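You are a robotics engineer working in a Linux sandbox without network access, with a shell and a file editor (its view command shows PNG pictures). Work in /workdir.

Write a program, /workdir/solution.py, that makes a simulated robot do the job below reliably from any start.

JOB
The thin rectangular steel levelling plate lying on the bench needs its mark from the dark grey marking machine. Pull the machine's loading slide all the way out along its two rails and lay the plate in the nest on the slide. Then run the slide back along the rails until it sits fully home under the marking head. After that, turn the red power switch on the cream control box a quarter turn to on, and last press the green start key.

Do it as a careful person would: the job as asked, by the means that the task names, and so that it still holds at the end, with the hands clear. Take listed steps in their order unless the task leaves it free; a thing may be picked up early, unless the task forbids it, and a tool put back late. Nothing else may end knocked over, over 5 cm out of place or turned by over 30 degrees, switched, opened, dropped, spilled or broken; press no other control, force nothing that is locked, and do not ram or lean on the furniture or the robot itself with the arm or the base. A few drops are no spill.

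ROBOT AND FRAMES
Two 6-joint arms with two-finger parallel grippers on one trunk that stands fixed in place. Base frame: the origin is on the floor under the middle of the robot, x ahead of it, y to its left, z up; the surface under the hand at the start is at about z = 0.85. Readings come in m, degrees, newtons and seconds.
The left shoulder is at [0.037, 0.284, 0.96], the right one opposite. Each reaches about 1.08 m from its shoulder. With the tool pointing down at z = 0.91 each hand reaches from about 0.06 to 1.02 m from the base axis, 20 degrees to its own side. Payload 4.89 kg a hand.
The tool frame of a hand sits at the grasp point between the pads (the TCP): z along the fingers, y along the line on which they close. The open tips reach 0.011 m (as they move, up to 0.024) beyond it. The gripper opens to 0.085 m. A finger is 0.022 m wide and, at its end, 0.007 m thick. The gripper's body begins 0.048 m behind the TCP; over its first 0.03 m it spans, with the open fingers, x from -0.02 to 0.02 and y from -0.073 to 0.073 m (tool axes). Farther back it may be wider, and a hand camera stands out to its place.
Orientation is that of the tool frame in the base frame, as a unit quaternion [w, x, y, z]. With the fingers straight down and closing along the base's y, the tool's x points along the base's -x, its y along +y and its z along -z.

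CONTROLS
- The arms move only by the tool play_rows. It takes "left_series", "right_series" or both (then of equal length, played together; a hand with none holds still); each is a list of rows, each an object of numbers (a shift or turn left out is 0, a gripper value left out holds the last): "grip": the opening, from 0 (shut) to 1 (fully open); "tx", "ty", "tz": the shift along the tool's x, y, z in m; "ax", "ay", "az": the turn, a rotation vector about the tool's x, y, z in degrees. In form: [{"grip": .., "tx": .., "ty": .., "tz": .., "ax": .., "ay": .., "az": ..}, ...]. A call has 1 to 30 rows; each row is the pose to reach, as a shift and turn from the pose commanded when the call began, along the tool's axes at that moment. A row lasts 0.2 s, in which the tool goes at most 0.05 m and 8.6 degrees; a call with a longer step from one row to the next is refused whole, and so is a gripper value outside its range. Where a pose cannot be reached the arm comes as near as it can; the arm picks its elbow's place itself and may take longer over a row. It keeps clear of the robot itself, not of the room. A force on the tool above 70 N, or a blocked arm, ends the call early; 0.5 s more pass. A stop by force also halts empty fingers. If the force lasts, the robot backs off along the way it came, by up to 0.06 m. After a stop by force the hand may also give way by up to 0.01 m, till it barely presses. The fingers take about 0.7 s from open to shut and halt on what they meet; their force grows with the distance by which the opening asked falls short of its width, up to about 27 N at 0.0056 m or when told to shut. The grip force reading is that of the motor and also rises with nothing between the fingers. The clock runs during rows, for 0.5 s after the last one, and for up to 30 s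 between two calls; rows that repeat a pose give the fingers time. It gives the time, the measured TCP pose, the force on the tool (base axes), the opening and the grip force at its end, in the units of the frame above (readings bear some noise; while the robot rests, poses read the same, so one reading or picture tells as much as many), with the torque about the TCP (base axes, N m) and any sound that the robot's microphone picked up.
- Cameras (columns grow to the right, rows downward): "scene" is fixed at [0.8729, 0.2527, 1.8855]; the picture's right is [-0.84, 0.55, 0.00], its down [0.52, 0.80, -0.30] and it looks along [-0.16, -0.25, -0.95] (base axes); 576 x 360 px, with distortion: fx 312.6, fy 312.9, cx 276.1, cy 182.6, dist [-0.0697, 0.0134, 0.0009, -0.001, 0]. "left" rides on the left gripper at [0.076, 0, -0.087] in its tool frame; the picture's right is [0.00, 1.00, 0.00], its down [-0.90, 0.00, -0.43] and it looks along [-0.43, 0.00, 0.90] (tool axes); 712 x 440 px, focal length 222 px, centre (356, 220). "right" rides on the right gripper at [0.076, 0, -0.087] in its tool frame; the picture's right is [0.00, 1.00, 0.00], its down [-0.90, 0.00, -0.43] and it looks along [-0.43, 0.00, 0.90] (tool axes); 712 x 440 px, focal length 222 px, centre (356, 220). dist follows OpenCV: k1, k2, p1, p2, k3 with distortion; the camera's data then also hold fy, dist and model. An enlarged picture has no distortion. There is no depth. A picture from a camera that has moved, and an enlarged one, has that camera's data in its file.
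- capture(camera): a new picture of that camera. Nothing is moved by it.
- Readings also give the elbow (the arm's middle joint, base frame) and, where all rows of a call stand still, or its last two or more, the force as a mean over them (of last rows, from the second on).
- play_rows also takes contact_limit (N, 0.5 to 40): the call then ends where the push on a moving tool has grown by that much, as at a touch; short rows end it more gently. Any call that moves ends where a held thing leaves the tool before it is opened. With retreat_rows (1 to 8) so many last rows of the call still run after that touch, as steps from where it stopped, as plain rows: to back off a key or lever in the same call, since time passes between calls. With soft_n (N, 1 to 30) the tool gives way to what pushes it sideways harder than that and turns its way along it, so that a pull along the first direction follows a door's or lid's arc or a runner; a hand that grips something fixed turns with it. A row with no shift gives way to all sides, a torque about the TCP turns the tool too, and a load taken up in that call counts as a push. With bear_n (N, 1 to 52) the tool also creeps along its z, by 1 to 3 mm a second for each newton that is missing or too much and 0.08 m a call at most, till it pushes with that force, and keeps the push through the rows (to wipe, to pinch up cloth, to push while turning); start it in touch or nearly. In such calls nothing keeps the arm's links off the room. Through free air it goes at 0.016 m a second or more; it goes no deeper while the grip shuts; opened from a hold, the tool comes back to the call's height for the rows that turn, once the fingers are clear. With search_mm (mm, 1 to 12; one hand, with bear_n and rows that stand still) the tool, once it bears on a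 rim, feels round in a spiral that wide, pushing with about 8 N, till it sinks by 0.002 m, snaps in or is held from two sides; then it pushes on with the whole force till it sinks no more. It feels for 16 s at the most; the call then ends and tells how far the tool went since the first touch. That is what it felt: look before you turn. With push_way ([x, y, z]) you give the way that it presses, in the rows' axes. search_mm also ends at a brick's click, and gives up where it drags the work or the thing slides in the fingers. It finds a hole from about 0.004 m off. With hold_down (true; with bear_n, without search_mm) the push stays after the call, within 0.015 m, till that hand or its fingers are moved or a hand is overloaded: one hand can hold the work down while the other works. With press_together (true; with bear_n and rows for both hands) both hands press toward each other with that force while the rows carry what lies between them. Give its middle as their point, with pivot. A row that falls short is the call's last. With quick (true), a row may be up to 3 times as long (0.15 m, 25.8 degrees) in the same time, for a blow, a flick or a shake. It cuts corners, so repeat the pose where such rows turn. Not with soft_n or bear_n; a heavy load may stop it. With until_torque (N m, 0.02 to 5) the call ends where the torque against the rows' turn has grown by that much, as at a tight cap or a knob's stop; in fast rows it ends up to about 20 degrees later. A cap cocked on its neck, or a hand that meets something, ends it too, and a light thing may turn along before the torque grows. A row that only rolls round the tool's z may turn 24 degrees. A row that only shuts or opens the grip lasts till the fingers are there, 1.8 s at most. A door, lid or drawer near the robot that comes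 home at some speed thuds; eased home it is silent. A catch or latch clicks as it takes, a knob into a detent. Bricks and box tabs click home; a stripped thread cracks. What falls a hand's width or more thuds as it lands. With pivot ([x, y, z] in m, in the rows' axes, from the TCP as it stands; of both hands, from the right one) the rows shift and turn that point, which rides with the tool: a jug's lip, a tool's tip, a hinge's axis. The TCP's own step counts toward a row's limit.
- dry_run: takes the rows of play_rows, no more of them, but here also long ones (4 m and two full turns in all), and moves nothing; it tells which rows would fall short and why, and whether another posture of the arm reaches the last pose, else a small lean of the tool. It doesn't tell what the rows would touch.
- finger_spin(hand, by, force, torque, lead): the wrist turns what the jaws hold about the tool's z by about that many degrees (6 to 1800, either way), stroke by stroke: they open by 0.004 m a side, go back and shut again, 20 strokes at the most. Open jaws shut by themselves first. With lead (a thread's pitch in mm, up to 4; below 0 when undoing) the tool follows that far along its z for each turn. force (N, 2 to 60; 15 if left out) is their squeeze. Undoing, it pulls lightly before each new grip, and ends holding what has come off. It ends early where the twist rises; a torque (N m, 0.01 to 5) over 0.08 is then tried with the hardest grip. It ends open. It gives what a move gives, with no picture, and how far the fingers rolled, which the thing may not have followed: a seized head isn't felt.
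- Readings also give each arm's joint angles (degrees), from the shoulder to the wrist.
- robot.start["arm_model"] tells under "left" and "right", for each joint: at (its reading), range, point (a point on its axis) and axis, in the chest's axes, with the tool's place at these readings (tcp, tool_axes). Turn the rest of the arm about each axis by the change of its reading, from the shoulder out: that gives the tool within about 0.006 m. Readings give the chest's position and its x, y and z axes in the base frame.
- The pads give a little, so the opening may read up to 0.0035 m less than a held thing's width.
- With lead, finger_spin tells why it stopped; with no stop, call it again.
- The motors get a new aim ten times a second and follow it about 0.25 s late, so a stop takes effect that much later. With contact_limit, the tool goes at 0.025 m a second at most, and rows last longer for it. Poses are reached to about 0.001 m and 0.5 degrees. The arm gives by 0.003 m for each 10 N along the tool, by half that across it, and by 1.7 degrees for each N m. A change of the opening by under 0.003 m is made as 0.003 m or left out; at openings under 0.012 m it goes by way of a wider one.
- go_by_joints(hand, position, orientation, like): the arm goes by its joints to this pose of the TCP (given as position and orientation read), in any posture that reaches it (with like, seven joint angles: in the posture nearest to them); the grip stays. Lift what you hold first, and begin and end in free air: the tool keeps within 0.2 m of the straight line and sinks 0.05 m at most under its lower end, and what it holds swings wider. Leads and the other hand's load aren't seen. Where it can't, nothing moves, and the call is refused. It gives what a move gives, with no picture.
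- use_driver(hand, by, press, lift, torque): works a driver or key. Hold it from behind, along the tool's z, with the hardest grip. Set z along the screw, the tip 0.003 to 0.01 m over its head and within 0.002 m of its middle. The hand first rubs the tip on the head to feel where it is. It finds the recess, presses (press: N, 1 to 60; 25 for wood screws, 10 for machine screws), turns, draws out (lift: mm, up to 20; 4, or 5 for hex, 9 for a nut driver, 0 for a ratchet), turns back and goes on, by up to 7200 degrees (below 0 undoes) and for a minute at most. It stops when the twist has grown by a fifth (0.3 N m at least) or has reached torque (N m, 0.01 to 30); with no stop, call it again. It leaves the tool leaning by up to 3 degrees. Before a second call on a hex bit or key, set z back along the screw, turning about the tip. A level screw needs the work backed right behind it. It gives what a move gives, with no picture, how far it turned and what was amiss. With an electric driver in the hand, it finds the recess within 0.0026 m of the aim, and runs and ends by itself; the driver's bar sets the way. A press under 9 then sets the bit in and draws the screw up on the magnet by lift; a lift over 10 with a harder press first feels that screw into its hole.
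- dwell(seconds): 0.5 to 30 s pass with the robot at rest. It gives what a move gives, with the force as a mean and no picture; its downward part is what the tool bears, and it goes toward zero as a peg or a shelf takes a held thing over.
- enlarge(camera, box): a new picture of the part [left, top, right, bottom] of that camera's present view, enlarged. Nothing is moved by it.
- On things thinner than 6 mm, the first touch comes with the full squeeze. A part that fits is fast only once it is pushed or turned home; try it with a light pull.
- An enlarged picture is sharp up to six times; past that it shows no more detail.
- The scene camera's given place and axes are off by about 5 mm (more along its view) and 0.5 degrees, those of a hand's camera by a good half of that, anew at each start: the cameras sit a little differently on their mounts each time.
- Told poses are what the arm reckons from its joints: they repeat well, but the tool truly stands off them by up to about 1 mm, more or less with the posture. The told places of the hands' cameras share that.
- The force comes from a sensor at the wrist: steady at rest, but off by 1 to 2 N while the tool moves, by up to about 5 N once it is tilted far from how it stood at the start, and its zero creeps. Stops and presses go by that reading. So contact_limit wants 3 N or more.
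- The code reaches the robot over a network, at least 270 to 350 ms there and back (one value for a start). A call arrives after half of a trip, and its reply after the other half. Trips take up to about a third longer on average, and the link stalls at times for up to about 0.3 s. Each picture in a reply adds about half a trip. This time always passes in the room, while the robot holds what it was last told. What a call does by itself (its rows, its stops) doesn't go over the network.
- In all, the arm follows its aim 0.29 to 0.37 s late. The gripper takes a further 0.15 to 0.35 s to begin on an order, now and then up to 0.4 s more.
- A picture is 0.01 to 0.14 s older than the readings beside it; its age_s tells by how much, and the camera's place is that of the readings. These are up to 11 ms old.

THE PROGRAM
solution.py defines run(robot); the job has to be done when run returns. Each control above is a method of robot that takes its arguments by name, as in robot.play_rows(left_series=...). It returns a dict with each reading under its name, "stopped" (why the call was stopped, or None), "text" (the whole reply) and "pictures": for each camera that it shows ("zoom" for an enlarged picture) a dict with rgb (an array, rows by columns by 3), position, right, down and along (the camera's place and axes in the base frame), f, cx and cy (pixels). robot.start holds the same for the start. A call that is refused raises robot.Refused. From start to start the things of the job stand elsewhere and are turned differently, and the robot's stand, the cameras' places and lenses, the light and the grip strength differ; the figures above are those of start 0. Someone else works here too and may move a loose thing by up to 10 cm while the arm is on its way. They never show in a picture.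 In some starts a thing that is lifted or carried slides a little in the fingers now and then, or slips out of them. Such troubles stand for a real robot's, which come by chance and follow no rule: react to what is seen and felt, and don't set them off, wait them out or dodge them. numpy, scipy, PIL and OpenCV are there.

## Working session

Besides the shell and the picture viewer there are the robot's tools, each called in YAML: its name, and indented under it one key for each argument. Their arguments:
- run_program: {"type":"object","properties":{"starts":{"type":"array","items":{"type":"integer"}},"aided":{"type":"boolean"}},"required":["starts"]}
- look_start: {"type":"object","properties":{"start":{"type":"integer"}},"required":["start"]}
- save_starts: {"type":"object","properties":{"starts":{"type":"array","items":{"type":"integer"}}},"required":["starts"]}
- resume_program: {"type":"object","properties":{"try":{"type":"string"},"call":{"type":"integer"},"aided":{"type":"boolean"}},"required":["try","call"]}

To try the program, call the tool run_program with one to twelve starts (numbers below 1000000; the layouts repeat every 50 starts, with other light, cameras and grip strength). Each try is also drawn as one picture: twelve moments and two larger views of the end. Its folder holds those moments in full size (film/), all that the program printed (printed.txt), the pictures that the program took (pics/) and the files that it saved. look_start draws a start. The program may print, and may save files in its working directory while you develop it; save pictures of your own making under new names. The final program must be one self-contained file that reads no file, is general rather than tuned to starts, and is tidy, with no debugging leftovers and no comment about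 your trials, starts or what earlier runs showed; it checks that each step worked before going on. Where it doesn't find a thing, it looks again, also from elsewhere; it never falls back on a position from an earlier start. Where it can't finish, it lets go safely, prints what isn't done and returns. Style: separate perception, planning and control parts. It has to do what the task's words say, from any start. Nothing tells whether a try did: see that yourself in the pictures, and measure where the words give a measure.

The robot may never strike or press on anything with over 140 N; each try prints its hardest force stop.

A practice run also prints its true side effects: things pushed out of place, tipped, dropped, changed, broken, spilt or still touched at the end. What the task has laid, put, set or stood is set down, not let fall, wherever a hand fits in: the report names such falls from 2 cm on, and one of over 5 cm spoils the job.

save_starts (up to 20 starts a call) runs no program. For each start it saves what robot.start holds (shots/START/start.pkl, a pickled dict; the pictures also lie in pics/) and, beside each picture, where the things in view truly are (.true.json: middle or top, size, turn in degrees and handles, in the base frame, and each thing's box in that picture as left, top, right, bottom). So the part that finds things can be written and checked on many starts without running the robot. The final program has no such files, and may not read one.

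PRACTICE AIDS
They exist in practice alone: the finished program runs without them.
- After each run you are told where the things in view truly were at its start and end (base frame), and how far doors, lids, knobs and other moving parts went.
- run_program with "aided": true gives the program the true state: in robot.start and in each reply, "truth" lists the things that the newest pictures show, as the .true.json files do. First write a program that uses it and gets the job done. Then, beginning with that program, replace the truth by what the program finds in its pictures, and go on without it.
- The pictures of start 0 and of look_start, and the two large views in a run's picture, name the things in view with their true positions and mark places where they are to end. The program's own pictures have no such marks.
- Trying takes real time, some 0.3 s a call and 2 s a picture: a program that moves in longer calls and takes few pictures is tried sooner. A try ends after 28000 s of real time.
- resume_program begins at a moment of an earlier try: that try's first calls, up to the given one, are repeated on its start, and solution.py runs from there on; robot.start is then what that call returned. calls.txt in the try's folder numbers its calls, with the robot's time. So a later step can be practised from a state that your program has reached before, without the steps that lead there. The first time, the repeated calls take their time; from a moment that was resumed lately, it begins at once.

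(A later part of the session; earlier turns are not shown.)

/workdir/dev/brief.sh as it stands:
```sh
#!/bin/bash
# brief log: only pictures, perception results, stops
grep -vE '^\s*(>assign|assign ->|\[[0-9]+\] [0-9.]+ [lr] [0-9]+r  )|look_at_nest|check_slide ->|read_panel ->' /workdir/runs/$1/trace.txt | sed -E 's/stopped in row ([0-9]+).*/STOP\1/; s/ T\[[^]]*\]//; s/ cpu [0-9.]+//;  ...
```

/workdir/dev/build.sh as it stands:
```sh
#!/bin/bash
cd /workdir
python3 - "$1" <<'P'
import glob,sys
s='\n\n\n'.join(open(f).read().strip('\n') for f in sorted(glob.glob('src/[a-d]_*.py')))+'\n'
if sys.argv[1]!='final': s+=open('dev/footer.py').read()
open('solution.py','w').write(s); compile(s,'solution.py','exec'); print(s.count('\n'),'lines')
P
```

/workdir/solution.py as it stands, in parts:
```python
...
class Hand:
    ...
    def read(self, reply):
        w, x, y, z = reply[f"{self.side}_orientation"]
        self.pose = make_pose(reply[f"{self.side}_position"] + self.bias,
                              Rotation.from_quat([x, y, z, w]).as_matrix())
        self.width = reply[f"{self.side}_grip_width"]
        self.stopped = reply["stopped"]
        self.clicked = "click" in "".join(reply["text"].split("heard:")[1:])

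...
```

```bash
cd /workdir; for s in 179 159 150; do echo "=== $s"; dev/brief.sh 027_start$s | grep -E "TRUE|pick_plate|carry_plate|lay_plate|STOP|seat_plate|push_slide|pull_slide|locate_held" | sed -n 5,75p | cut -c1-170; done; grep -iE "left the|slip|slid" runs/027_start159/trace.txt | grep -v slide | head
```

```text
=== 179
[12] capture left TRUE plate [0.877, 0.137, 0.851] yaw 4.0 tilt 0 slide 0.0
>pull_slide_out t=23.9
[19] 43.5 l 9r {'contact_limit': 10} [253.7  -0.4  60.7][89.9  0.2 28.1] w0.0116 F[6.2, 0.5, 0.7]  STOP8
[20] 45.4 l 6r {'contact_limit': 20} [253.8  -0.3  60.7][89.9  0.2 28.1] w0.0116 F[4.9, 0.4, 1.7]  STOP5
[25] enlarge left TRUE plate [0.877, 0.137, 0.851] yaw 4.0 tilt 0 slide 0.17
>pick_plate t=53.2
[28] enlarge left TRUE plate [0.877, 0.137, 0.851] yaw 4.0 tilt 0 slide 0.17
[31] 63.7 l 9r {'contact_limit': 4} [ 195.5 -147.1   16.3][49.  -0.1 -0. ] w0.0704 F[0.0, -0.1, 0.6]  STOP9
[34] enlarge left TRUE plate [0.877, 0.137, 0.852] yaw 4.0 tilt 0 slide 0.17
pick_plate -> [ 723.2  566.1 -831.9][ 44.6   0.  180. ] W[-0.   0.  18.1] h180.0
>carry_plate t=67.4
carry_plate -> False
[40] capture left TRUE plate [0.886, 0.12, 0.851] yaw 31.0 tilt 0 slide 0.17
>pick_plate t=77.7
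[43] enlarge left TRUE plate [0.886, 0.12, 0.851] yaw 31.0 tilt 0 slide 0.17
[46] 87.3 l 9r {'contact_limit': 4} [ 176.2 -141.7   16.3][75.7  0.2 -0.2] w0.0704 F[0.0, 0.0, 0.6]  STOP9
[49] enlarge left TRUE plate [0.886, 0.12, 0.852] yaw 31.0 tilt 0 slide 0.17
pick_plate -> [ 723.2  566.1 -831.9][ 44.6   0.  180. ] W[ 0.   0.  18.1] h180.0
>carry_plate t=91.0
carry_plate -> False
>seat_plate t=97.8
[55] enlarge left TRUE plate [0.867, 0.099, 0.876] yaw 46.0 tilt 30 slide 0.17
[56] capture left TRUE plate [0.867, 0.099, 0.876] yaw 46.0 tilt 30 slide 0.17
[58] enlarge left TRUE plate [0.867, 0.099, 0.876] yaw 46.0 tilt 30 slide 0.17
[59] capture left TRUE plate [0.867, 0.099, 0.876] yaw 46.0 tilt 30 slide 0.17
seat_plate -> False
[61] capture left TRUE plate [0.867, 0.099, 0.876] yaw 46.0 tilt 30 slide 0.17
[63] capture scene TRUE plate [0.867, 0.099, 0.876] yaw 46.0 tilt 30 slide 0.17
>seat_plate t=116.9
[65] enlarge left TRUE plate [0.867, 0.099, 0.876] yaw 46.0 tilt 30 slide 0.17
[66] capture left TRUE plate [0.867, 0.099, 0.876] yaw 46.0 tilt 30 slide 0.17
[68] enlarge left TRUE plate [0.867, 0.099, 0.876] yaw 46.0 tilt 30 slide 0.17
[69] capture left TRUE plate [0.867, 0.099, 0.876] yaw 46.0 tilt 30 slide 0.17
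seat_plate -> False
>push_slide_home t=129.7
[76] 150.6 l 9r {'contact_limit': 10} [83.5  1.3 60.2][89.8 -0.  27.8] w0.0116 F[-3.0, -0.7, 0.6] ['heard: click'] STOP9
[81] enlarge left TRUE plate [0.875, 0.1, 0.851] yaw 46.0 tilt 0 slide 0.0
push_slide_home -> ([ 0.   0.1 51.5][-0.1  0.  -0. ] W[ 912.4 -105.   901.5] h135.3, view)
[83] capture left TRUE plate [0.875, 0.1, 0.851] yaw 46.0 tilt 0 slide 0.0
>pull_slide_out t=163.6
[90] 183.1 l 9r {'contact_limit': 10} [253.8  -0.6  60.7][89.9 -0.  28.3] w0.0116 F[6.1, -0.6, 0.9]  STOP8
[91] 184.9 l 6r {'contact_limit': 20} [253.9  -0.6  60.8][89.8 -0.  28.4] w0.0116 F[5.2, 0.4, 1.4]  STOP5
[96] enlarge left TRUE plate [0.875, 0.1, 0.851] yaw 46.0 tilt 0 slide 0.17
>pick_plate t=192.9
[99] enlarge left TRUE plate [0.875, 0.1, 0.851] yaw 46.0 tilt 0 slide 0.17
[102] 202.7 l 8r {'contact_limit': 4} [ 170.3 -122.2   16.4][90.2 -0.4 -0. ] w0.0704 F[-0.1, -0.5, 1.0]  STOP8
[105] enlarge left TRUE plate [0.875, 0.1, 0.852] yaw 46.0 tilt 0 slide 0.17
pick_plate -> [ 723.2  566.1 -831.9][ 44.6   0.  180. ] W[-0.   0.  18.1] h180.0
>carry_plate t=206.4
carry_plate -> False
[111] capture left TRUE plate [0.888, 0.111, 0.851] yaw 47.0 tilt 0 slide 0.17
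>pick_plate t=215.6
[114] enlarge left TRUE plate [0.888, 0.111, 0.851] yaw 47.0 tilt 0 slide 0.17
[117] 225.5 l 8r {'contact_limit': 4} [ 167.5 -137.4   16.3][92.3  0.   0. ] w0.0704 F[0.0, 0.3, 0.8]  STOP8
[120] enlarge left TRUE plate [0.888, 0.111, 0.852] yaw 48.0 tilt 0 slide 0.17
pick_plate -> [ 723.2  566.1 -831.9][ 44.6   0.  180. ] W[-0.   0.  18.1] h180.0
>carry_plate t=229.2
carry_plate -> True
>lay_plate t=234.6
[123] enlarge left TRUE plate [0.79, 0.016, 0.917] yaw 45.0 tilt 0 slide 0.17
locate_held_plate -> [171.2  -0.2  69. ][-89.9   0.1   0. ] W[790.7  15.4 919. ] h45.5
[125] 238.5 l 23r {'contact_limit': 4} [171.6  -0.7  74. ][90.  -0.1 -0. ] w0.05 F[0.2, -0.1, 0.5]  STOP6
>seat_plate t=242.1
[130] enlarge left TRUE plate [0.79, 0.016, 0.903] yaw 45.0 tilt 4 slide 0.17
seat_plate -> True
>push_slide_home t=244.9
[137] 262.2 l 9r {'contact_limit': 10} [83.6  0.9 60.5][89.8  0.1 27.8] w0.0116 F[-3.4, -1.1, 1.1] ['heard: click'] STOP9
[142] enlarge left TRUE plate [0.91, -0.104, 0.903] yaw 45.0 tilt 4 slide 0.0
push_slide_home -> ([-0.2  0.  51.5][ 0.  0. -0.] W[ 912.6 -105.2  901.5] h135.4, view)
[144] enlarge left TRUE plate [0.91, -0.104, 0.903] yaw 45.0 tilt 4 slide 0.0
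[145] enlarge left TRUE plate [0.91, -0.104, 0.903] yaw 45.0 tilt 4 slide 0.0
=== 159
[12] capture left TRUE plate [1.086, 0.395, 0.851] yaw -37.0 tilt 0 slide 0.0
[16] 35.8 l 9r {'contact_limit': 4} [ 185.6 -474.5   29.3][38.  34.9  0.3] w0.0161 F[-0.2, -1.1, 0.8]  STOP9
[21] capture left TRUE plate [0.917, 0.456, 0.851] yaw -37.0 tilt 0 slide 0.0
>pull_slide_out t=46.7
[28] 65.9 l 9r {'contact_limit': 10} [254.8   0.3  61.2][90.   0.  28.1] w0.0115 F[0.5, -2.0, -0.7]  STOP9
[29] 67.9 l 6r {'contact_limit': 20} [254.7   0.2  61.2][90.   0.1 28. ] w0.0115 F[1.1, -3.2, -1.5]  STOP6
[34] enlarge left TRUE plate [0.917, 0.456, 0.851] yaw -37.0 tilt 0 slide 0.17
>pick_plate t=75.9
[37] enlarge left TRUE plate [0.917, 0.456, 0.851] yaw -37.0 tilt 0 slide 0.17
[40] 89.2 l 9r {'contact_limit': 4} [ 344.5 -401.3   16.4][-171.8    0.1   -0.1] w0.0703 F[-0.5, -0.4, 0.7]  STOP9
[43] enlarge left TRUE plate [0.917, 0.456, 0.852] yaw -37.0 tilt 0 slide 0.17
pick_plate -> [ 670.1  569.4 -831.9][ 45.   0. 180.] W[-0.  -0.  18.1] h180.0
>carry_plate t=93.0
carry_plate -> False
[49] capture left TRUE plate [0.904, 0.388, 0.851] yaw -57.0 tilt 0 slide 0.17
>pick_plate t=103.4
[52] enlarge left TRUE plate [0.904, 0.388, 0.851] yaw -57.0 tilt 0 slide 0.17
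[55] 113.4 l 8r {'contact_limit': 4} [ 305.4 -344.6   16.7][167.6   0.1   0.4] w0.0703 F[0.2, 0.1, 1.3]  STOP8
[58] enlarge left TRUE plate [0.904, 0.388, 0.852] yaw -57.0 tilt 0 slide 0.17
pick_plate -> [ 670.1  569.4 -831.9][ 45.   0. 180.] W[ 0.  -0.  18.1] h180.0
>carry_plate t=117.2
carry_plate -> False
[64] capture left TRUE plate [0.893, 0.339, 0.851] yaw -74.0 tilt 0 slide 0.17
>pick_plate t=127.0
[67] enlarge left TRUE plate [0.893, 0.339, 0.851] yaw -74.0 tilt 0 slide 0.17
[70] 137.1 l 8r {'contact_limit': 4} [ 277.7 -301.3   16.5][151.    0.2   0.1] w0.0703 F[0.4, 0.1, 0.8]  STOP8
[73] enlarge left TRUE plate [0.893, 0.339, 0.852] yaw -74.0 tilt 0 slide 0.17
pick_plate -> [ 670.1  569.4 -831.9][ 45.   0. 180.] W[ 0.  -0.  18.1] h180.0
>carry_plate t=140.8
carry_plate -> False
[79] capture left TRUE plate [0.893, 0.338, 0.851] yaw -74.0 tilt 0 slide 0.17
>pick_plate t=149.0
[82] enlarge left TRUE plate [0.893, 0.338, 0.851] yaw -74.0 tilt 0 slide 0.17
[85] 159.1 l 8r {'contact_limit': 4} [ 277.5 -301.2   16.5][150.7  -0.3  -0. ] w0.0703 F[0.0, -0.4, 0.6]  STOP8
[88] enlarge left TRUE plate [0.893, 0.338, 0.852] yaw -74.0 tilt 0 slide 0.17
pick_plate -> [ 670.1  569.4 -831.9][ 45.   0. 180.] W[ 0.   0.  18.1] h180.0
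>carry_plate t=162.7
carry_plate -> False
[94] capture left TRUE plate [0.867, 0.206, 0.851] yaw -116.0 tilt 0 slide 0.17
>pick_plate t=174.2
[97] enlarge left TRUE plate [0.867, 0.206, 0.851] yaw -116.0 tilt 0 slide 0.17
[100] 184.1 l 8r {'contact_limit': 4} [ 203.4 -189.6   16.4][109.   0.   0.] w0.0703 F[0.4, -0.6, 0.9]  STOP8
[103] enlarge left TRUE plate [0.866, 0.206, 0.852] yaw -116.0 tilt 0 slide 0.17
pick_plate -> [ 670.1  569.4 -831.9][ 45.   0. 180.] W[-0.  -0.  18.1] h180.0
>carry_plate t=187.8
carry_plate -> True
>lay_plate t=194.5
[106] enlarge left TRUE plate [0.754, 0.05, 0.917] yaw -135.0 tilt 0 slide 0.17
locate_held_plate -> [172.8  -0.1  68.1][-89.7   0.2  -0. ] W[754.3  51.2 918.1] h45.3
[111] 202.3 l 23r {'contact_limit': 4} [171.2  -0.4  74.3][89.8  0.1  0. ] w0.05 F[0.3, -0.5, 0.3]  STOP6
>seat_plate t=205.5
[116] enlarge left TRUE plate [0.755, 0.05, 0.903] yaw -135.0 tilt 4 slide 0.17
seat_plate -> True
>push_slide_home t=208.4
[123] 226.4 l 9r {'contact_limit': 10} [84.3  1.  60.7][90.   0.  27.7] w0.0115 F[0.0, 0.4, -1.6] ['heard: click'] STOP9
[128] enlarge left TRUE plate [0.875, -0.07, 0.903] yaw -135.0 tilt 4 slide -0.0
push_slide_home -> ([ 0.2 -0.1 52. ][ 0.1  0.  -0. ] W[876.4 -70.9 902. ] h135.1, view)
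[130] enlarge left TRUE plate [0.875, -0.07, 0.903] yaw -135.0 tilt 4 slide -0.0
[131] enlarge left TRUE plate [0.875, -0.07, 0.903] yaw -135.0 tilt 4 slide -0.0
[138] 259.6 l 24r {'until_torque': 1.0} [109.7 196.3  72.6][-35.2  29.4 -55.7] w0.0112 F[2.0, -1.3, -1.0] ['heard: click'] STOP24
[144] enlarge left TRUE plate [0.875, -0.07, 0.903] yaw -135.0 tilt 4 slide -0.0
[145] enlarge left TRUE plate [0.875, -0.07, 0.903] yaw -135.0 tilt 4 slide -0.0
[149] 278.6 l 10r {'contact_limit': 10} [102.7 330.4  80.3][-0.3 44.6  0. ] w0.0 F[-1.9, 0.9, -1.7] ['heard: click'] STOP10
=== 150
[12] capture left TRUE plate [0.956, 0.298, 0.851] yaw -124.0 tilt 0 slide 0.0
[16] 32.0 l 8r {'contact_limit': 4} [ 254.5 -317.9   29.6][40.9 20.1  0.1] w0.016 F[0.6, 0.0, 1.2]  STOP8
[21] capture left TRUE plate [0.933, 0.318, 0.851] yaw -125.0 tilt 0 slide 0.0
>pull_slide_out t=38.8
[28] 56.8 l 9r {'contact_limit': 10} [254.1   0.6  61.7][90.  -0.1 27.9] w0.0118 F[-1.7, -4.1, 1.2]  STOP8
[29] 58.6 l 6r {'contact_limit': 20} [254.2   0.5  61.6][90.1  0.1 28.2] w0.0118 F[2.0, -3.8, 0.6]  STOP5
[34] enlarge left TRUE plate [0.933, 0.318, 0.851] yaw -125.0 tilt 0 slide 0.17
>pick_plate t=65.8
[37] enlarge left TRUE plate [0.933, 0.318, 0.851] yaw -125.0 tilt 0 slide 0.17
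[40] 76.8 l 8r {'contact_limit': 4} [ 284.6 -314.4   16.3][100.5   0.    0.2] w0.0703 F[0.3, -0.6, 1.6]  STOP8
[43] enlarge left TRUE plate [0.932, 0.318, 0.852] yaw -125.0 tilt 0 slide 0.17
pick_plate -> [ 717.   571.7 -831.9][ 45.2   0.  180. ] W[-0.   0.  18.1] h180.0
>carry_plate t=80.4
carry_plate -> False
[49] capture left TRUE plate [0.92, 0.262, 0.851] yaw -128.0 tilt 0 slide 0.17
>pick_plate t=89.1
[52] enlarge left TRUE plate [0.92, 0.262, 0.851] yaw -128.0 tilt 0 slide 0.17
[55] 98.7 l 8r {'contact_limit': 4} [ 253.9 -265.7   16.4][97.5  0.1  0.1] w0.0699 F[0.5, -0.3, 2.0]  STOP8
[58] enlarge left TRUE plate [0.92, 0.262, 0.852] yaw -128.0 tilt 0 slide 0.17
pick_plate -> [ 717.   571.7 -831.9][ 45.2   0.  180. ] W[ 0.  -0.  18.1] h180.0
>carry_plate t=102.1
carry_plate -> True
>lay_plate t=108.8
[61] enlarge left TRUE plate [0.789, 0.016, 0.917] yaw -135.0 tilt 0 slide 0.17
locate_held_plate -> [172.5  -0.2  68.5][-90.2   0.8   0. ] W[789.5  16.7 918.5] h44.6
[65] 114.9 l 23r {'contact_limit': 4} [170.4   0.5  74.4][90.   0.7 -0.1] w0.0502 F[0.6, 0.0, 1.7]  STOP5
>seat_plate t=118.3
[70] enlarge left TRUE plate [0.79, 0.015, 0.903] yaw -135.0 tilt 4 slide 0.17
seat_plate -> True
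>push_slide_home t=121.1
[77] 138.5 l 9r {'contact_limit': 10} [83.5 -0.3 60.9][90.1 -0.  27.6] w0.0118 F[2.8, 2.7, -0.1] ['heard: click'] STOP9
[82] enlarge left TRUE plate [0.91, -0.105, 0.903] yaw -135.0 tilt 4 slide 0.0
push_slide_home -> ([ 0.2 -0.3 51.3][-0.  0. -0.] W[ 910.9 -105.5  901.3] h134.8, view)
[84] enlarge left TRUE plate [0.91, -0.105, 0.903] yaw -135.0 tilt 4 slide 0.0
[85] enlarge left TRUE plate [0.91, -0.105, 0.903] yaw -135.0 tilt 4 slide 0.0
[92] 170.4 l 23r {'until_torque': 1.0} [108.2 196.5  72.6][-35.2  29.8 -55.7] w0.011 F[1.2, 0.3, 0.6] ['heard: click'] STOP23
[98] enlarge left TRUE plate [0.91, -0.105, 0.903] yaw -135.0 tilt 4 slide 0.0
[99] enlarge left TRUE plate [0.91, -0.105, 0.903] yaw -135.0 tilt 4 slide 0.0
      [45] 98.0 l 17r  [ 289.3 -320.3   37.7][157.3  -0.1   0.1] w0.0049 F[0.1, 0.1, -0.3] T[-0.03, 0.03, 0.0]  stopped in row 12 (left hand): the held thing left the tool; the commanded pose is now the measured one
      [60] 121.6 l 21r  [ 262.9 -280.5   37.5][143.3  -0.1   0.1] w0.0231 F[0.2, -0.1, -0.1] T[0.01, 0.04, -0.01]  stopped in row 10 (left hand): the held thing left the tool; the commanded pose is now the measured one
      [75] 143.6 l 18r  [ 276.3 -299.6   34.9][150.2  -0.3  -0. ] w0.0 F[0.2, -0.1, -0.4] T[0.01, 0.03, 0.0]  stopped in row 1 (left hand): the held thing left the tool; the commanded pose is now the measured one
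      [90] 169.0 l 18r  [ 192.6 -174.9   37.5][103.1   0.2   0.3] w0.0392 F[0.2, 0.2, -0.3] T[-0.03, 0.04, 0.0]  stopped in row 18 (left hand): the held thing left the tool; the commanded pose is now the measured one
```

View /workdir/runs/027_start179/film.png

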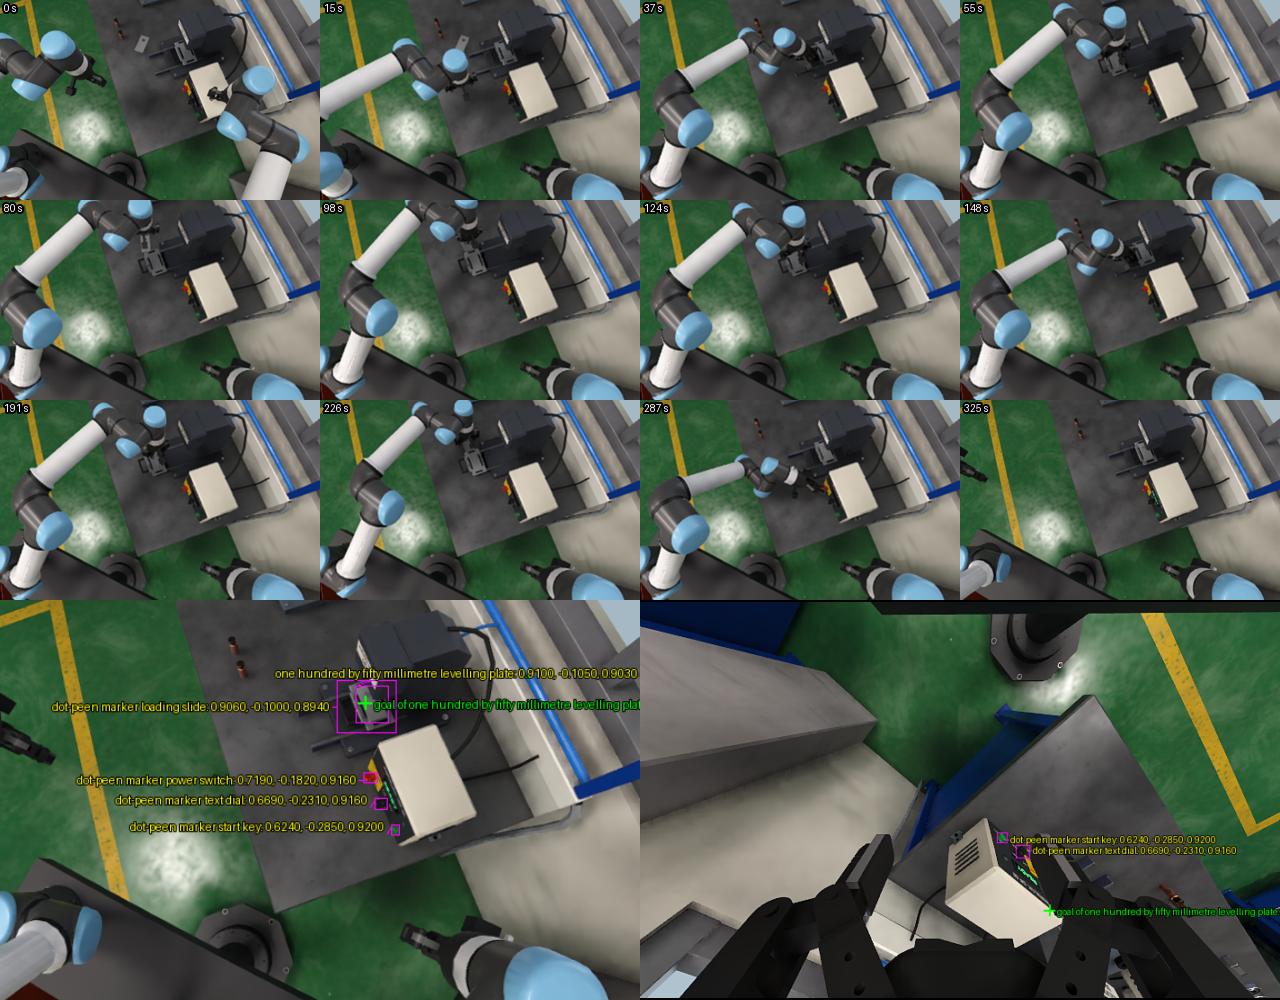

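```bash
cd /workdir; dev/build.sh final; awk 'length>100' solution.py | wc -l; python3 -m pyflakes solution.py 2>&1 | head; grep -nE "truth|open\(|pickle|start [0-9]|TODO|print\(" solution.py; python3 - <<'E'
import ast,re
s=open('/workdir/solution.py').read(); t=ast.parse(s)
names=[]
for n in ast.walk(t):
    if isinstance(n,(ast.FunctionDef,ast.ClassDef)): names.append(n.name)
for n in t.body:
    if isinstance(n,ast.Assign):
        for m in ast.walk(n.targets[0]):
            if isinstance(m,ast.Name): names.append(m.id)
print([n for n in names if len(re.findall(r'\b'+n+r'\b',s))<2])
E
md5sum solution.py; cp solution.py /tmp/final_a.py
```

```text
1512 lines
0
python3.13: No module named pyflakes
1504:            print(f"Stopped, because {trouble}.")
1505:            print("Not done:", "; ".join(name for name, _ in steps[number:]))
1510:                print(f"The hand stays where it is, because {further_trouble}.")
1512:    print("The plate is loaded, the power is on and the start key has been pressed.")
[]
8c0501df97f1455b39e8a11e5c8461f0  solution.py
```

run_program:
  starts: [30,31,32,33,34,35,36,37,38,39]

```text
start 30: the program ran to its end; ended at 166 s after 83 calls; force stops 0; side effects: none; picture: runs/028_start30/film.png
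truly, at the start (base frame, m): dot-peen marker loading slide middle [0.871, -0.065, 0.894], slid to 0.0 (shut 0.0, open 0.17); one hundred by fifty millimetre levelling plate middle [0.858, 0.177, 0.851], turned 12.0 degrees; dot-peen marker marking nest top [0.877, -0.071, 0.9], turned -135.0 degrees; dot-peen marker power switch middle [0.684, -0.146, 0.916], turned to 0.0 degrees (shut 0.0, open 90.0); dot-peen marker start key middle [0.589, -0.25, 0.92], slid to -0.0 (shut 0.0, open 0.005); dot-peen marker text dial middle [0.634, -0.196, 0.916], turned to -0.0 degrees (shut 0.0, open 90.0); dot-peen marker stylus middle [0.877, -0.071, 1.046], slid to 0.0 (shut 0.0, open 0.047)
truly, at the end (base frame, m): dot-peen marker loading slide middle [0.871, -0.065, 0.894], slid to 0.0 (shut 0.0, open 0.17); one hundred by fifty millimetre levelling plate middle [0.875, -0.069, 0.903], turned 45.0 degrees; dot-peen marker marking nest top [0.877, -0.071, 0.9], turned -135.0 degrees; dot-peen marker power switch middle [0.684, -0.146, 0.916], turned to 90.0 degrees (shut 0.0, open 90.0); dot-peen marker start key middle [0.589, -0.25, 0.92], slid to -0.0 (shut 0.0, open 0.005); dot-peen marker text dial middle [0.634, -0.196, 0.916], turned to -0.0 degrees (shut 0.0, open 90.0)
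truly, parts that move: dot-peen marker loading slide slides from 0 (shut) to 170 (open) mm: 0 at the start, 0 to 170 on the way, 0 at the end; dot-peen marker power switch turns from 0 (shut) to 90 (open) degrees: 0 at the start, 0 to 90 on the way, 90 at the end; dot-peen marker start key slides from 0 (shut) to 5 (open) mm: -0 at the start, -0 to 4 on the way, -0 at the end; dot-peen marker text dial turns from 0 (shut) to 90 (open) degrees: -0 at the start, -0 to -0 on the way, -0 at the end; dot-peen marker stylus slides from 0 (shut) to 47 (open) mm: 0 at the start, 0 to 45.6 on the way, 0.3 at the end; caps drawer slides from 0 (shut) to 464 (open) mm: 0 at the start, 0 to 0 on the way, 0 at the end; bushes drawer slides from 0 (shut) to 464 (open) mm: 0 at the start, 0 to 0 on the way, 0 at the end
The plate is loaded, the power is on and the start key has been pressed.

start 31: the program ran to its end; ended at 175 s after 83 calls; force stops 0; side effects: none; picture: runs/028_start31/film.png
truly, at the start (base frame, m): dot-peen marker loading slide middle [0.871, -0.065, 0.894], slid to 0.0 (shut 0.0, open 0.17); one hundred by fifty millimetre levelling plate middle [0.577, 0.165, 0.851], turned 21.0 degrees; dot-peen marker marking nest top [0.877, -0.071, 0.9], turned -135.0 degrees; dot-peen marker power switch middle [0.684, -0.146, 0.916], turned to 0.0 degrees (shut 0.0, open 90.0); dot-peen marker start key middle [0.589, -0.25, 0.92], slid to -0.0 (shut 0.0, open 0.005); dot-peen marker text dial middle [0.634, -0.196, 0.916], turned to -0.0 degrees (shut 0.0, open 90.0); dot-peen marker stylus middle [0.877, -0.071, 1.046], slid to 0.0 (shut 0.0, open 0.047); mushroomed electrode middle [0.825, 0.288, 0.88], turned -135.0 degrees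; mushroomed electrode middle [0.882, 0.344, 0.88], turned -135.0 degrees
truly, at the end (base frame, m): dot-peen marker loading slide middle [0.871, -0.065, 0.894], slid to 0.0 (shut 0.0, open 0.17); one hundred by fifty millimetre levelling plate middle [0.875, -0.069, 0.903], turned 45.0 degrees; dot-peen marker marking nest top [0.877, -0.071, 0.9], turned -135.0 degrees; dot-peen marker power switch middle [0.684, -0.146, 0.916], turned to 90.0 degrees (shut 0.0, open 90.0); dot-peen marker start key middle [0.589, -0.25, 0.92], slid to -0.0 (shut 0.0, open 0.005); dot-peen marker text dial middle [0.634, -0.196, 0.916], turned to -0.0 degrees (shut 0.0, open 90.0)
truly, parts that move: dot-peen marker loading slide slides from 0 (shut) to 170 (open) mm: 0 at the start, 0 to 170 on the way, 0 at the end; dot-peen marker power switch turns from 0 (shut) to 90 (open) degrees: 0 at the start, 0 to 90 on the way, 90 at the end; dot-peen marker start key slides from 0 (shut) to 5 (open) mm: -0 at the start, -0 to 4.1 on the way, -0 at the end; dot-peen marker text dial turns from 0 (shut) to 90 (open) degrees: -0 at the start, -0 to -0 on the way, -0 at the end; dot-peen marker stylus slides from 0 (shut) to 47 (open) mm: 0 at the start, 0 to 45.6 on the way, 0.3 at the end; caps drawer slides from 0 (shut) to 464 (open) mm: 0 at the start, 0 to 0 on the way, 0 at the end; bushes drawer slides from 0 (shut) to 464 (open) mm: 0 at the start, 0 to 0 on the way, 0 at the end
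The plate is loaded, the power is on and the start key has been pressed.

start 32: the program ran to its end; ended at 184 s after 92 calls; force stops 0; side effects: none; picture: runs/028_start32/film.png
truly, at the start (base frame, m): dot-peen marker loading slide middle [0.835, -0.029, 0.894], slid to 0.0 (shut 0.0, open 0.17); one hundred by fifty millimetre levelling plate middle [0.687, 0.114, 0.851], turned 6.0 degrees; dot-peen marker power switch middle [0.648, -0.111, 0.916], turned to 0.0 degrees (shut 0.0, open 90.0); dot-peen marker start key middle [0.554, -0.214, 0.92], slid to -0.0 (shut 0.0, open 0.005); dot-peen marker text dial middle [0.599, -0.16, 0.916], turned to -0.0 degrees (shut 0.0, open 90.0); dot-peen marker stylus middle [0.841, -0.035, 1.046], slid to 0.0 (shut 0.0, open 0.047)
truly, at the end (base frame, m): dot-peen marker loading slide middle [0.835, -0.029, 0.894], slid to 0.0 (shut 0.0, open 0.17); one hundred by fifty millimetre levelling plate middle [0.84, -0.034, 0.903], turned 45.0 degrees; dot-peen marker power switch middle [0.648, -0.111, 0.916], turned to 90.0 degrees (shut 0.0, open 90.0); dot-peen marker start key middle [0.554, -0.214, 0.92], slid to -0.0 (shut 0.0, open 0.005); dot-peen marker text dial middle [0.599, -0.16, 0.916], turned to -0.0 degrees (shut 0.0, open 90.0)
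truly, parts that move: dot-peen marker loading slide slides from 0 (shut) to 170 (open) mm: 0 at the start, 0 to 170 on the way, 0 at the end; dot-peen marker power switch turns from 0 (shut) to 90 (open) degrees: 0 at the start, 0 to 90 on the way, 90 at the end; dot-peen marker start key slides from 0 (shut) to 5 (open) mm: -0 at the start, -0 to 4.7 on the way, -0 at the end; dot-peen marker text dial turns from 0 (shut) to 90 (open) degrees: -0 at the start, -0 to -0 on the way, -0 at the end; dot-peen marker stylus slides from 0 (shut) to 47 (open) mm: 0 at the start, 0 to 45.6 on the way, 45.6 at the end; caps drawer slides from 0 (shut) to 464 (open) mm: 0 at the start, 0 to 0 on the way, 0 at the end; bushes drawer slides from 0 (shut) to 464 (open) mm: 0 at the start, 0 to 0 on the way, 0 at the end
The plate is loaded, the power is on and the start key has been pressed.

start 33: the program ran to its end; ended at 204 s after 94 calls; force stops 0; side effects: none; picture: runs/028_start33/film.png
truly, at the start (base frame, m): dot-peen marker loading slide middle [0.906, -0.1, 0.894], slid to 0.0 (shut 0.0, open 0.17); one hundred by fifty millimetre levelling plate middle [0.991, 0.523, 0.851], turned 60.0 degrees; dot-peen marker marking nest top [0.912, -0.106, 0.9], turned -135.0 degrees; dot-peen marker power switch middle [0.719, -0.182, 0.916], turned to 0.0 degrees (shut 0.0, open 90.0); dot-peen marker start key middle [0.624, -0.285, 0.92], slid to -0.0 (shut 0.0, open 0.005); dot-peen marker text dial middle [0.669, -0.231, 0.916], turned to -0.0 degrees (shut 0.0, open 90.0)
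truly, at the end (base frame, m): dot-peen marker loading slide middle [0.906, -0.1, 0.894], slid to 0.0 (shut 0.0, open 0.17); one hundred by fifty millimetre levelling plate middle [0.91, -0.104, 0.903], turned 45.0 degrees; dot-peen marker marking nest top [0.912, -0.106, 0.9], turned -135.0 degrees; dot-peen marker power switch middle [0.719, -0.182, 0.916], turned to 90.0 degrees (shut 0.0, open 90.0); dot-peen marker start key middle [0.624, -0.285, 0.92], slid to -0.0 (shut 0.0, open 0.005); dot-peen marker text dial middle [0.669, -0.231, 0.916], turned to -0.0 degrees (shut 0.0, open 90.0)
truly, parts that move: dot-peen marker loading slide slides from 0 (shut) to 170 (open) mm: 0 at the start, 0 to 170 on the way, 0 at the end; dot-peen marker power switch turns from 0 (shut) to 90 (open) degrees: 0 at the start, 0 to 90 on the way, 90 at the end; dot-peen marker start key slides from 0 (shut) to 5 (open) mm: -0 at the start, -0 to 4.5 on the way, -0 at the end; dot-peen marker text dial turns from 0 (shut) to 90 (open) degrees: -0 at the start, -0 to -0 on the way, -0 at the end; caps drawer slides from 0 (shut) to 464 (open) mm: 0 at the start, 0 to 0 on the way, 0 at the end; bushes drawer slides from 0 (shut) to 464 (open) mm: 0 at the start, 0 to 0 on the way, 0 at the end; dot-peen marker stylus slides from 0 (shut) to 47 (open) mm: 0 at the start, 0 to 0 on the way, 0 at the end; tip dresser power switch turns from 0 (shut) to 90 (open) degrees: 0 at the start, 0 to 0 on the way, 0 at the end
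The plate is loaded, the power is on and the start key has been pressed.

start 34: the program ran to its end; ended at 178 s after 86 calls; force stops 0; side effects: none; picture: runs/028_start34/film.png
truly, at the start (base frame, m): dot-peen marker loading slide middle [0.871, -0.065, 0.894], slid to 0.0 (shut 0.0, open 0.17); one hundred by fifty millimetre levelling plate middle [0.772, 0.243, 0.851], turned 87.0 degrees; dot-peen marker marking nest top [0.877, -0.071, 0.9], turned -135.0 degrees; dot-peen marker power switch middle [0.684, -0.146, 0.916], turned to 0.0 degrees (shut 0.0, open 90.0); dot-peen marker start key middle [0.589, -0.25, 0.92], slid to -0.0 (shut 0.0, open 0.005); dot-peen marker text dial middle [0.634, -0.196, 0.916], turned to -0.0 degrees (shut 0.0, open 90.0)
truly, at the end (base frame, m): dot-peen marker loading slide middle [0.871, -0.065, 0.894], slid to 0.0 (shut 0.0, open 0.17); one hundred by fifty millimetre levelling plate middle [0.875, -0.068, 0.903], turned 45.0 degrees; dot-peen marker marking nest top [0.877, -0.071, 0.9], turned -135.0 degrees; dot-peen marker power switch middle [0.684, -0.146, 0.916], turned to 90.0 degrees (shut 0.0, open 90.0); dot-peen marker start key middle [0.589, -0.25, 0.92], slid to -0.0 (shut 0.0, open 0.005); dot-peen marker text dial middle [0.634, -0.196, 0.916], turned to -0.0 degrees (shut 0.0, open 90.0)
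truly, parts that move: dot-peen marker loading slide slides from 0 (shut) to 170 (open) mm: 0 at the start, 0 to 170 on the way, 0 at the end; dot-peen marker power switch turns from 0 (shut) to 90 (open) degrees: 0 at the start, 0 to 90 on the way, 90 at the end; dot-peen marker start key slides from 0 (shut) to 5 (open) mm: -0 at the start, -0 to 4.6 on the way, -0 at the end; dot-peen marker text dial turns from 0 (shut) to 90 (open) degrees: -0 at the start, -0 to -0 on the way, -0 at the end; caps drawer slides from 0 (shut) to 464 (open) mm: 0 at the start, 0 to 0 on the way, 0 at the end; bushes drawer slides from 0 (shut) to 464 (open) mm: 0 at the start, 0 to 0 on the way, 0 at the end; dot-peen marker stylus slides from 0 (shut) to 47 (open) mm: 0 at the start, 0 to 0 on the way, 0 at the end
The plate is loaded, the power is on and the start key has been pressed.

start 35: the program ran to its end; ended at 177 s after 85 calls; force stops 0; side effects: none; picture: runs/028_start35/film.png
truly, at the start (base frame, m): dot-peen marker loading slide middle [0.871, -0.065, 0.894], slid to 0.0 (shut 0.0, open 0.17); one hundred by fifty millimetre levelling plate middle [0.707, 0.236, 0.851], turned 2.0 degrees; dot-peen marker marking nest top [0.877, -0.071, 0.9], turned -135.0 degrees; dot-peen marker power switch middle [0.684, -0.146, 0.916], turned to 0.0 degrees (shut 0.0, open 90.0); dot-peen marker start key middle [0.589, -0.25, 0.92], slid to -0.0 (shut 0.0, open 0.005); dot-peen marker text dial middle [0.634, -0.196, 0.916], turned to -0.0 degrees (shut 0.0, open 90.0); dot-peen marker stylus middle [0.877, -0.071, 1.046], slid to 0.0 (shut 0.0, open 0.047)
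truly, at the end (base frame, m): dot-peen marker loading slide middle [0.871, -0.065, 0.894], slid to 0.0 (shut 0.0, open 0.17); one hundred by fifty millimetre levelling plate middle [0.875, -0.069, 0.903], turned 45.0 degrees; dot-peen marker marking nest top [0.877, -0.071, 0.9], turned -135.0 degrees; dot-peen marker power switch middle [0.684, -0.146, 0.916], turned to 90.0 degrees (shut 0.0, open 90.0); dot-peen marker start key middle [0.589, -0.25, 0.92], slid to -0.0 (shut 0.0, open 0.005); dot-peen marker text dial middle [0.634, -0.196, 0.916], turned to -0.0 degrees (shut 0.0, open 90.0)
truly, parts that move: dot-peen marker loading slide slides from 0 (shut) to 170 (open) mm: 0 at the start, 0 to 170 on the way, 0 at the end; dot-peen marker power switch turns from 0 (shut) to 90 (open) degrees: 0 at the start, 0 to 90 on the way, 90 at the end; dot-peen marker start key slides from 0 (shut) to 5 (open) mm: -0 at the start, -0 to 4.4 on the way, -0 at the end; dot-peen marker text dial turns from 0 (shut) to 90 (open) degrees: -0 at the start, -0 to -0 on the way, -0 at the end; dot-peen marker stylus slides from 0 (shut) to 47 (open) mm: 0 at the start, 0 to 0 on the way, 0 at the end; caps drawer slides from 0 (shut) to 464 (open) mm: 0 at the start, 0 to 0 on the way, 0 at the end; bushes drawer slides from 0 (shut) to 464 (open) mm: 0 at the start, 0 to 0 on the way, 0 at the end
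The plate is loaded, the power is on and the start key has been pressed.

start 36: the program ran to its end; ended at 165 s after 82 calls; force stops 0; side effects: none; picture: runs/028_start36/film.png
truly, at the start (base frame, m): dot-peen marker loading slide middle [0.835, -0.029, 0.894], slid to 0.0 (shut 0.0, open 0.17); one hundred by fifty millimetre levelling plate middle [0.67, 0.273, 0.851], turned -142.0 degrees; dot-peen marker marking nest top [0.841, -0.035, 0.9], turned -135.0 degrees; dot-peen marker power switch middle [0.648, -0.111, 0.916], turned to 0.0 degrees (shut 0.0, open 90.0); dot-peen marker start key middle [0.554, -0.214, 0.92], slid to -0.0 (shut 0.0, open 0.005); dot-peen marker text dial middle [0.599, -0.16, 0.916], turned to -0.0 degrees (shut 0.0, open 90.0); dot-peen marker stylus middle [0.841, -0.035, 1.046], slid to 0.0 (shut 0.0, open 0.047); mushroomed electrode middle [0.885, 0.418, 0.88], turned -135.0 degrees
truly, at the end (base frame, m): dot-peen marker loading slide middle [0.835, -0.029, 0.894], slid to 0.0 (shut 0.0, open 0.17); one hundred by fifty millimetre levelling plate middle [0.84, -0.034, 0.903], turned -135.0 degrees; dot-peen marker marking nest top [0.841, -0.035, 0.9], turned -135.0 degrees; dot-peen marker power switch middle [0.648, -0.111, 0.916], turned to 90.0 degrees (shut 0.0, open 90.0); dot-peen marker start key middle [0.554, -0.214, 0.92], slid to -0.0 (shut 0.0, open 0.005); dot-peen marker text dial middle [0.599, -0.16, 0.916], turned to -0.0 degrees (shut 0.0, open 90.0)
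truly, parts that move: dot-peen marker loading slide slides from 0 (shut) to 170 (open) mm: 0 at the start, 0 to 170 on the way, 0 at the end; dot-peen marker power switch turns from 0 (shut) to 90 (open) degrees: 0 at the start, 0 to 90 on the way, 90 at the end; dot-peen marker start key slides from 0 (shut) to 5 (open) mm: -0 at the start, -0 to 4.7 on the way, -0 at the end; dot-peen marker text dial turns from 0 (shut) to 90 (open) degrees: -0 at the start, -0 to -0 on the way, -0 at the end; dot-peen marker stylus slides from 0 (shut) to 47 (open) mm: 0 at the start, 0 to 45.6 on the way, 45.6 at the end; caps drawer slides from 0 (shut) to 464 (open) mm: 0 at the start, 0 to 0 on the way, 0 at the end; bushes drawer slides from 0 (shut) to 464 (open) mm: 0 at the start, 0 to 0 on the way, 0 at the end
The plate is loaded, the power is on and the start key has been pressed.

start 37: the program ran to its end; ended at 185 s after 92 calls; force stops 0; side effects: none; picture: runs/028_start37/film.png
truly, at the start (base frame, m): dot-peen marker loading slide middle [0.835, -0.029, 0.894], slid to 0.0 (shut 0.0, open 0.17); one hundred by fifty millimetre levelling plate middle [0.979, 0.395, 0.851], turned -143.0 degrees; dot-peen marker marking nest top [0.841, -0.035, 0.9], turned -135.0 degrees; dot-peen marker power switch middle [0.648, -0.111, 0.916], turned to 0.0 degrees (shut 0.0, open 90.0); dot-peen marker start key middle [0.554, -0.214, 0.92], slid to -0.0 (shut 0.0, open 0.005); dot-peen marker text dial middle [0.599, -0.16, 0.916], turned to -0.0 degrees (shut 0.0, open 90.0); dot-peen marker stylus middle [0.841, -0.035, 1.046], slid to 0.0 (shut 0.0, open 0.047)
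truly, at the end (base frame, m): dot-peen marker loading slide middle [0.835, -0.029, 0.894], slid to 0.0 (shut 0.0, open 0.17); one hundred by fifty millimetre levelling plate middle [0.839, -0.033, 0.903], turned -135.0 degrees; dot-peen marker marking nest top [0.841, -0.035, 0.9], turned -135.0 degrees; dot-peen marker power switch middle [0.648, -0.111, 0.916], turned to 90.0 degrees (shut 0.0, open 90.0); dot-peen marker start key middle [0.554, -0.214, 0.92], slid to -0.0 (shut 0.0, open 0.005); dot-peen marker text dial middle [0.599, -0.16, 0.916], turned to -0.0 degrees (shut 0.0, open 90.0)
truly, parts that move: dot-peen marker loading slide slides from 0 (shut) to 170 (open) mm: 0 at the start, 0 to 170 on the way, 0 at the end; dot-peen marker power switch turns from 0 (shut) to 90 (open) degrees: 0 at the start, 0 to 90 on the way, 90 at the end; dot-peen marker start key slides from 0 (shut) to 5 (open) mm: -0 at the start, -0 to 4.7 on the way, -0 at the end; dot-peen marker text dial turns from 0 (shut) to 90 (open) degrees: -0 at the start, -0 to -0 on the way, -0 at the end; dot-peen marker stylus slides from 0 (shut) to 47 (open) mm: 0 at the start, 0 to 45.6 on the way, 45.6 at the end; tip dresser feed lever turns from 0 (shut) to 75 (open) degrees: -0 at the start, -0 to -0 on the way, -0 at the end; caps drawer slides from 0 (shut) to 464 (open) mm: 0 at the start, 0 to 0 on the way, 0 at the end; bushes drawer slides from 0 (shut) to 464 (open) mm: 0 at the start, 0 to 0 on the way, 0 at the end
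The plate is loaded, the power is on and the start key has been pressed.

start 38: the program ran to its end; ended at 239 s after 127 calls; force stops 0; side effects: none; picture: runs/028_start38/film.png
truly, at the start (base frame, m): dot-peen marker loading slide middle [0.871, -0.065, 0.894], slid to 0.0 (shut 0.0, open 0.17); one hundred by fifty millimetre levelling plate middle [0.626, 0.018, 0.851], turned -36.0 degrees; dot-peen marker marking nest top [0.877, -0.071, 0.9], turned -135.0 degrees; dot-peen marker power switch middle [0.684, -0.146, 0.916], turned to 0.0 degrees (shut 0.0, open 90.0); dot-peen marker start key middle [0.589, -0.25, 0.92], slid to -0.0 (shut 0.0, open 0.005); dot-peen marker text dial middle [0.634, -0.196, 0.916], turned to -0.0 degrees (shut 0.0, open 90.0); dot-peen marker stylus middle [0.877, -0.071, 1.046], slid to 0.0 (shut 0.0, open 0.047)
truly, at the end (base frame, m): dot-peen marker loading slide middle [0.871, -0.065, 0.894], slid to 0.0 (shut 0.0, open 0.17); one hundred by fifty millimetre levelling plate middle [0.875, -0.069, 0.903], turned 45.0 degrees; dot-peen marker marking nest top [0.877, -0.071, 0.9], turned -135.0 degrees; dot-peen marker power switch middle [0.684, -0.146, 0.916], turned to 90.0 degrees (shut 0.0, open 90.0); dot-peen marker start key middle [0.589, -0.25, 0.92], slid to -0.0 (shut 0.0, open 0.005); dot-peen marker text dial middle [0.634, -0.196, 0.916], turned to -0.0 degrees (shut 0.0, open 90.0)
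truly, parts that move: dot-peen marker loading slide slides from 0 (shut) to 170 (open) mm: 0 at the start, 0 to 170 on the way, 0 at the end; dot-peen marker power switch turns from 0 (shut) to 90 (open) degrees: 0 at the start, 0 to 90 on the way, 90 at the end; dot-peen marker start key slides from 0 (shut) to 5 (open) mm: -0 at the start, -0 to 4.4 on the way, -0 at the end; dot-peen marker text dial turns from 0 (shut) to 90 (open) degrees: -0 at the start, -0 to -0 on the way, -0 at the end; dot-peen marker stylus slides from 0 (shut) to 47 (open) mm: 0 at the start, 0 to 0 on the way, 0 at the end; caps drawer slides from 0 (shut) to 464 (open) mm: 0 at the start, 0 to 0 on the way, 0 at the end; bushes drawer slides from 0 (shut) to 464 (open) mm: 0 at the start, 0 to 0 on the way, 0 at the end
The plate is loaded, the power is on and the start key has been pressed.

start 39: the program ran to its end; ended at 202 s after 107 calls; force stops 0; side effects: none; picture: runs/028_start39/film.png
truly, at the start (base frame, m): dot-peen marker loading slide middle [0.835, -0.029, 0.894], slid to 0.0 (shut 0.0, open 0.17); one hundred by fifty millimetre levelling plate middle [0.665, 0.131, 0.851], turned 10.0 degrees; dot-peen marker marking nest top [0.841, -0.035, 0.9], turned -135.0 degrees; dot-peen marker power switch middle [0.648, -0.111, 0.916], turned to 0.0 degrees (shut 0.0, open 90.0); dot-peen marker start key middle [0.554, -0.214, 0.92], slid to -0.0 (shut 0.0, open 0.005); dot-peen marker text dial middle [0.599, -0.16, 0.916], turned to -0.0 degrees (shut 0.0, open 90.0); dot-peen marker stylus middle [0.841, -0.035, 1.046], slid to 0.0 (shut 0.0, open 0.047)
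truly, at the end (base frame, m): dot-peen marker loading slide middle [0.835, -0.029, 0.894], slid to 0.0 (shut 0.0, open 0.17); one hundred by fifty millimetre levelling plate middle [0.839, -0.033, 0.903], turned 45.0 degrees; dot-peen marker marking nest top [0.841, -0.035, 0.9], turned -135.0 degrees; dot-peen marker power switch middle [0.648, -0.111, 0.916], turned to 90.0 degrees (shut 0.0, open 90.0); dot-peen marker start key middle [0.554, -0.214, 0.92], slid to -0.0 (shut 0.0, open 0.005); dot-peen marker text dial middle [0.599, -0.16, 0.916], turned to -0.0 degrees (shut 0.0, open 90.0)
truly, parts that move: dot-peen marker loading slide slides from 0 (shut) to 170 (open) mm: 0 at the start, 0 to 170 on the way, 0 at the end; dot-peen marker power switch turns from 0 (shut) to 90 (open) degrees: 0 at the start, 0 to 90 on the way, 90 at the end; dot-peen marker start key slides from 0 (shut) to 5 (open) mm: -0 at the start, -0 to 4.3 on the way, -0 at the end; dot-peen marker text dial turns from 0 (shut) to 90 (open) degrees: -0 at the start, -0 to -0 on the way, -0 at the end; dot-peen marker stylus slides from 0 (shut) to 47 (open) mm: 0 at the start, 0 to 0 on the way, 0 at the end; caps drawer slides from 0 (shut) to 464 (open) mm: 0 at the start, 0 to 0 on the way, 0 at the end; bushes drawer slides from 0 (shut) to 464 (open) mm: 0 at the start, 0 to 0 on the way, 0 at the end
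The plate is loaded, the power is on and the start key has been pressed.
```

```bash
cd /workdir; sed -n 1,3p runs/028_start38/calls.txt | cut -c1-200; for s in 30 31 32 33 34 35 36 37 38 39; do d=runs/028_start$s; echo "$s calls $(wc -l < $d/calls.txt) left-tool $(grep -c 'left the tool' $d/calls.txt) bear $(grep -c bear_n $d/calls.txt) click $(grep -c click $d/calls.txt) thud $(grep -c thud $d/calls.txt)"; done; cat runs/028_start38/calls.txt | cut -c1-170 | sed -n 10,100p
```

```text
1 1.4 s play_rows
2 3.8 s play_rows
3 5.6 s play_rows
30 calls 83 left-tool 0 bear 0 click 0 thud 0
31 calls 83 left-tool 0 bear 0 click 0 thud 0
32 calls 92 left-tool 0 bear 0 click 0 thud 0
33 calls 94 left-tool 0 bear 0 click 0 thud 0
34 calls 86 left-tool 0 bear 0 click 0 thud 0
35 calls 85 left-tool 0 bear 0 click 0 thud 0
36 calls 82 left-tool 0 bear 0 click 0 thud 0
37 calls 92 left-tool 0 bear 0 click 0 thud 0
38 calls 127 left-tool 0 bear 0 click 0 thud 0
39 calls 107 left-tool 0 bear 0 click 0 thud 0
10 20.5 s enlarge
11 24.5 s play_rows
12 24.9 s capture
13 27.4 s play_rows
14 30.8 s play_rows
15 32.1 s play_rows
16 35.5 s play_rows
17 37.2 s play_rows
18 41.0 s play_rows
19 43.5 s play_rows
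20 45.5 s play_rows
21 47.7 s play_rows
22 49.2 s play_rows
23 51.4 s play_rows
24 53.4 s play_rows
25 53.7 s enlarge
26 55.5 s play_rows
27 60.7 s play_rows
28 62.0 s play_rows
29 62.4 s enlarge
30 63.9 s play_rows
31 65.1 s play_rows
32 67.6 s play_rows
33 68.9 s play_rows
34 71.1 s play_rows
35 73.5 s play_rows
36 75.0 s play_rows
37 76.8 s play_rows
38 78.5 s play_rows
39 78.9 s capture
40 81.2 s play_rows
41 83.2 s play_rows
42 83.7 s enlarge
43 85.2 s play_rows
44 86.4 s play_rows
45 88.9 s play_rows
46 90.3 s play_rows
47 92.7 s play_rows
48 93.0 s enlarge
49 94.4 s play_rows
50 95.9 s play_rows
51 97.4 s play_rows
52 99.2 s play_rows
53 101.2 s play_rows
54 101.5 s capture
55 103.5 s play_rows
56 105.3 s play_rows
57 105.6 s enlarge
58 107.2 s play_rows
59 108.3 s play_rows
60 110.7 s play_rows
61 112.1 s play_rows
62 114.5 s play_rows
63 114.8 s enlarge
64 116.2 s play_rows
65 118.6 s play_rows
66 120.2 s play_rows
67 121.8 s play_rows
68 123.9 s play_rows
69 124.2 s capture
70 126.2 s play_rows
71 128.2 s play_rows
72 128.5 s enlarge
73 130.1 s play_rows
74 131.4 s play_rows
75 133.9 s play_rows
76 135.3 s play_rows
77 137.5 s play_rows
78 137.8 s enlarge
79 139.2 s play_rows
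80 143.9 s play_rows
81 148.5 s play_rows
82 148.8 s enlarge
83 150.6 s play_rows
84 152.6 s play_rows
85 154.2 s play_rows
86 155.7 s play_rows
87 156.9 s play_rows
88 158.4 s play_rows
89 158.8 s enlarge
90 161.1 s play_rows
91 163.2 s play_rows
92 164.6 s play_rows
93 167.8 s play_rows
94 169.3 s play_rows
95 173.1 s play_rows
96 175.5 s play_rows
97 177.0 s play_rows
98 178.6 s play_rows
99 183.3 s play_rows
100 185.3 s play_rows
```

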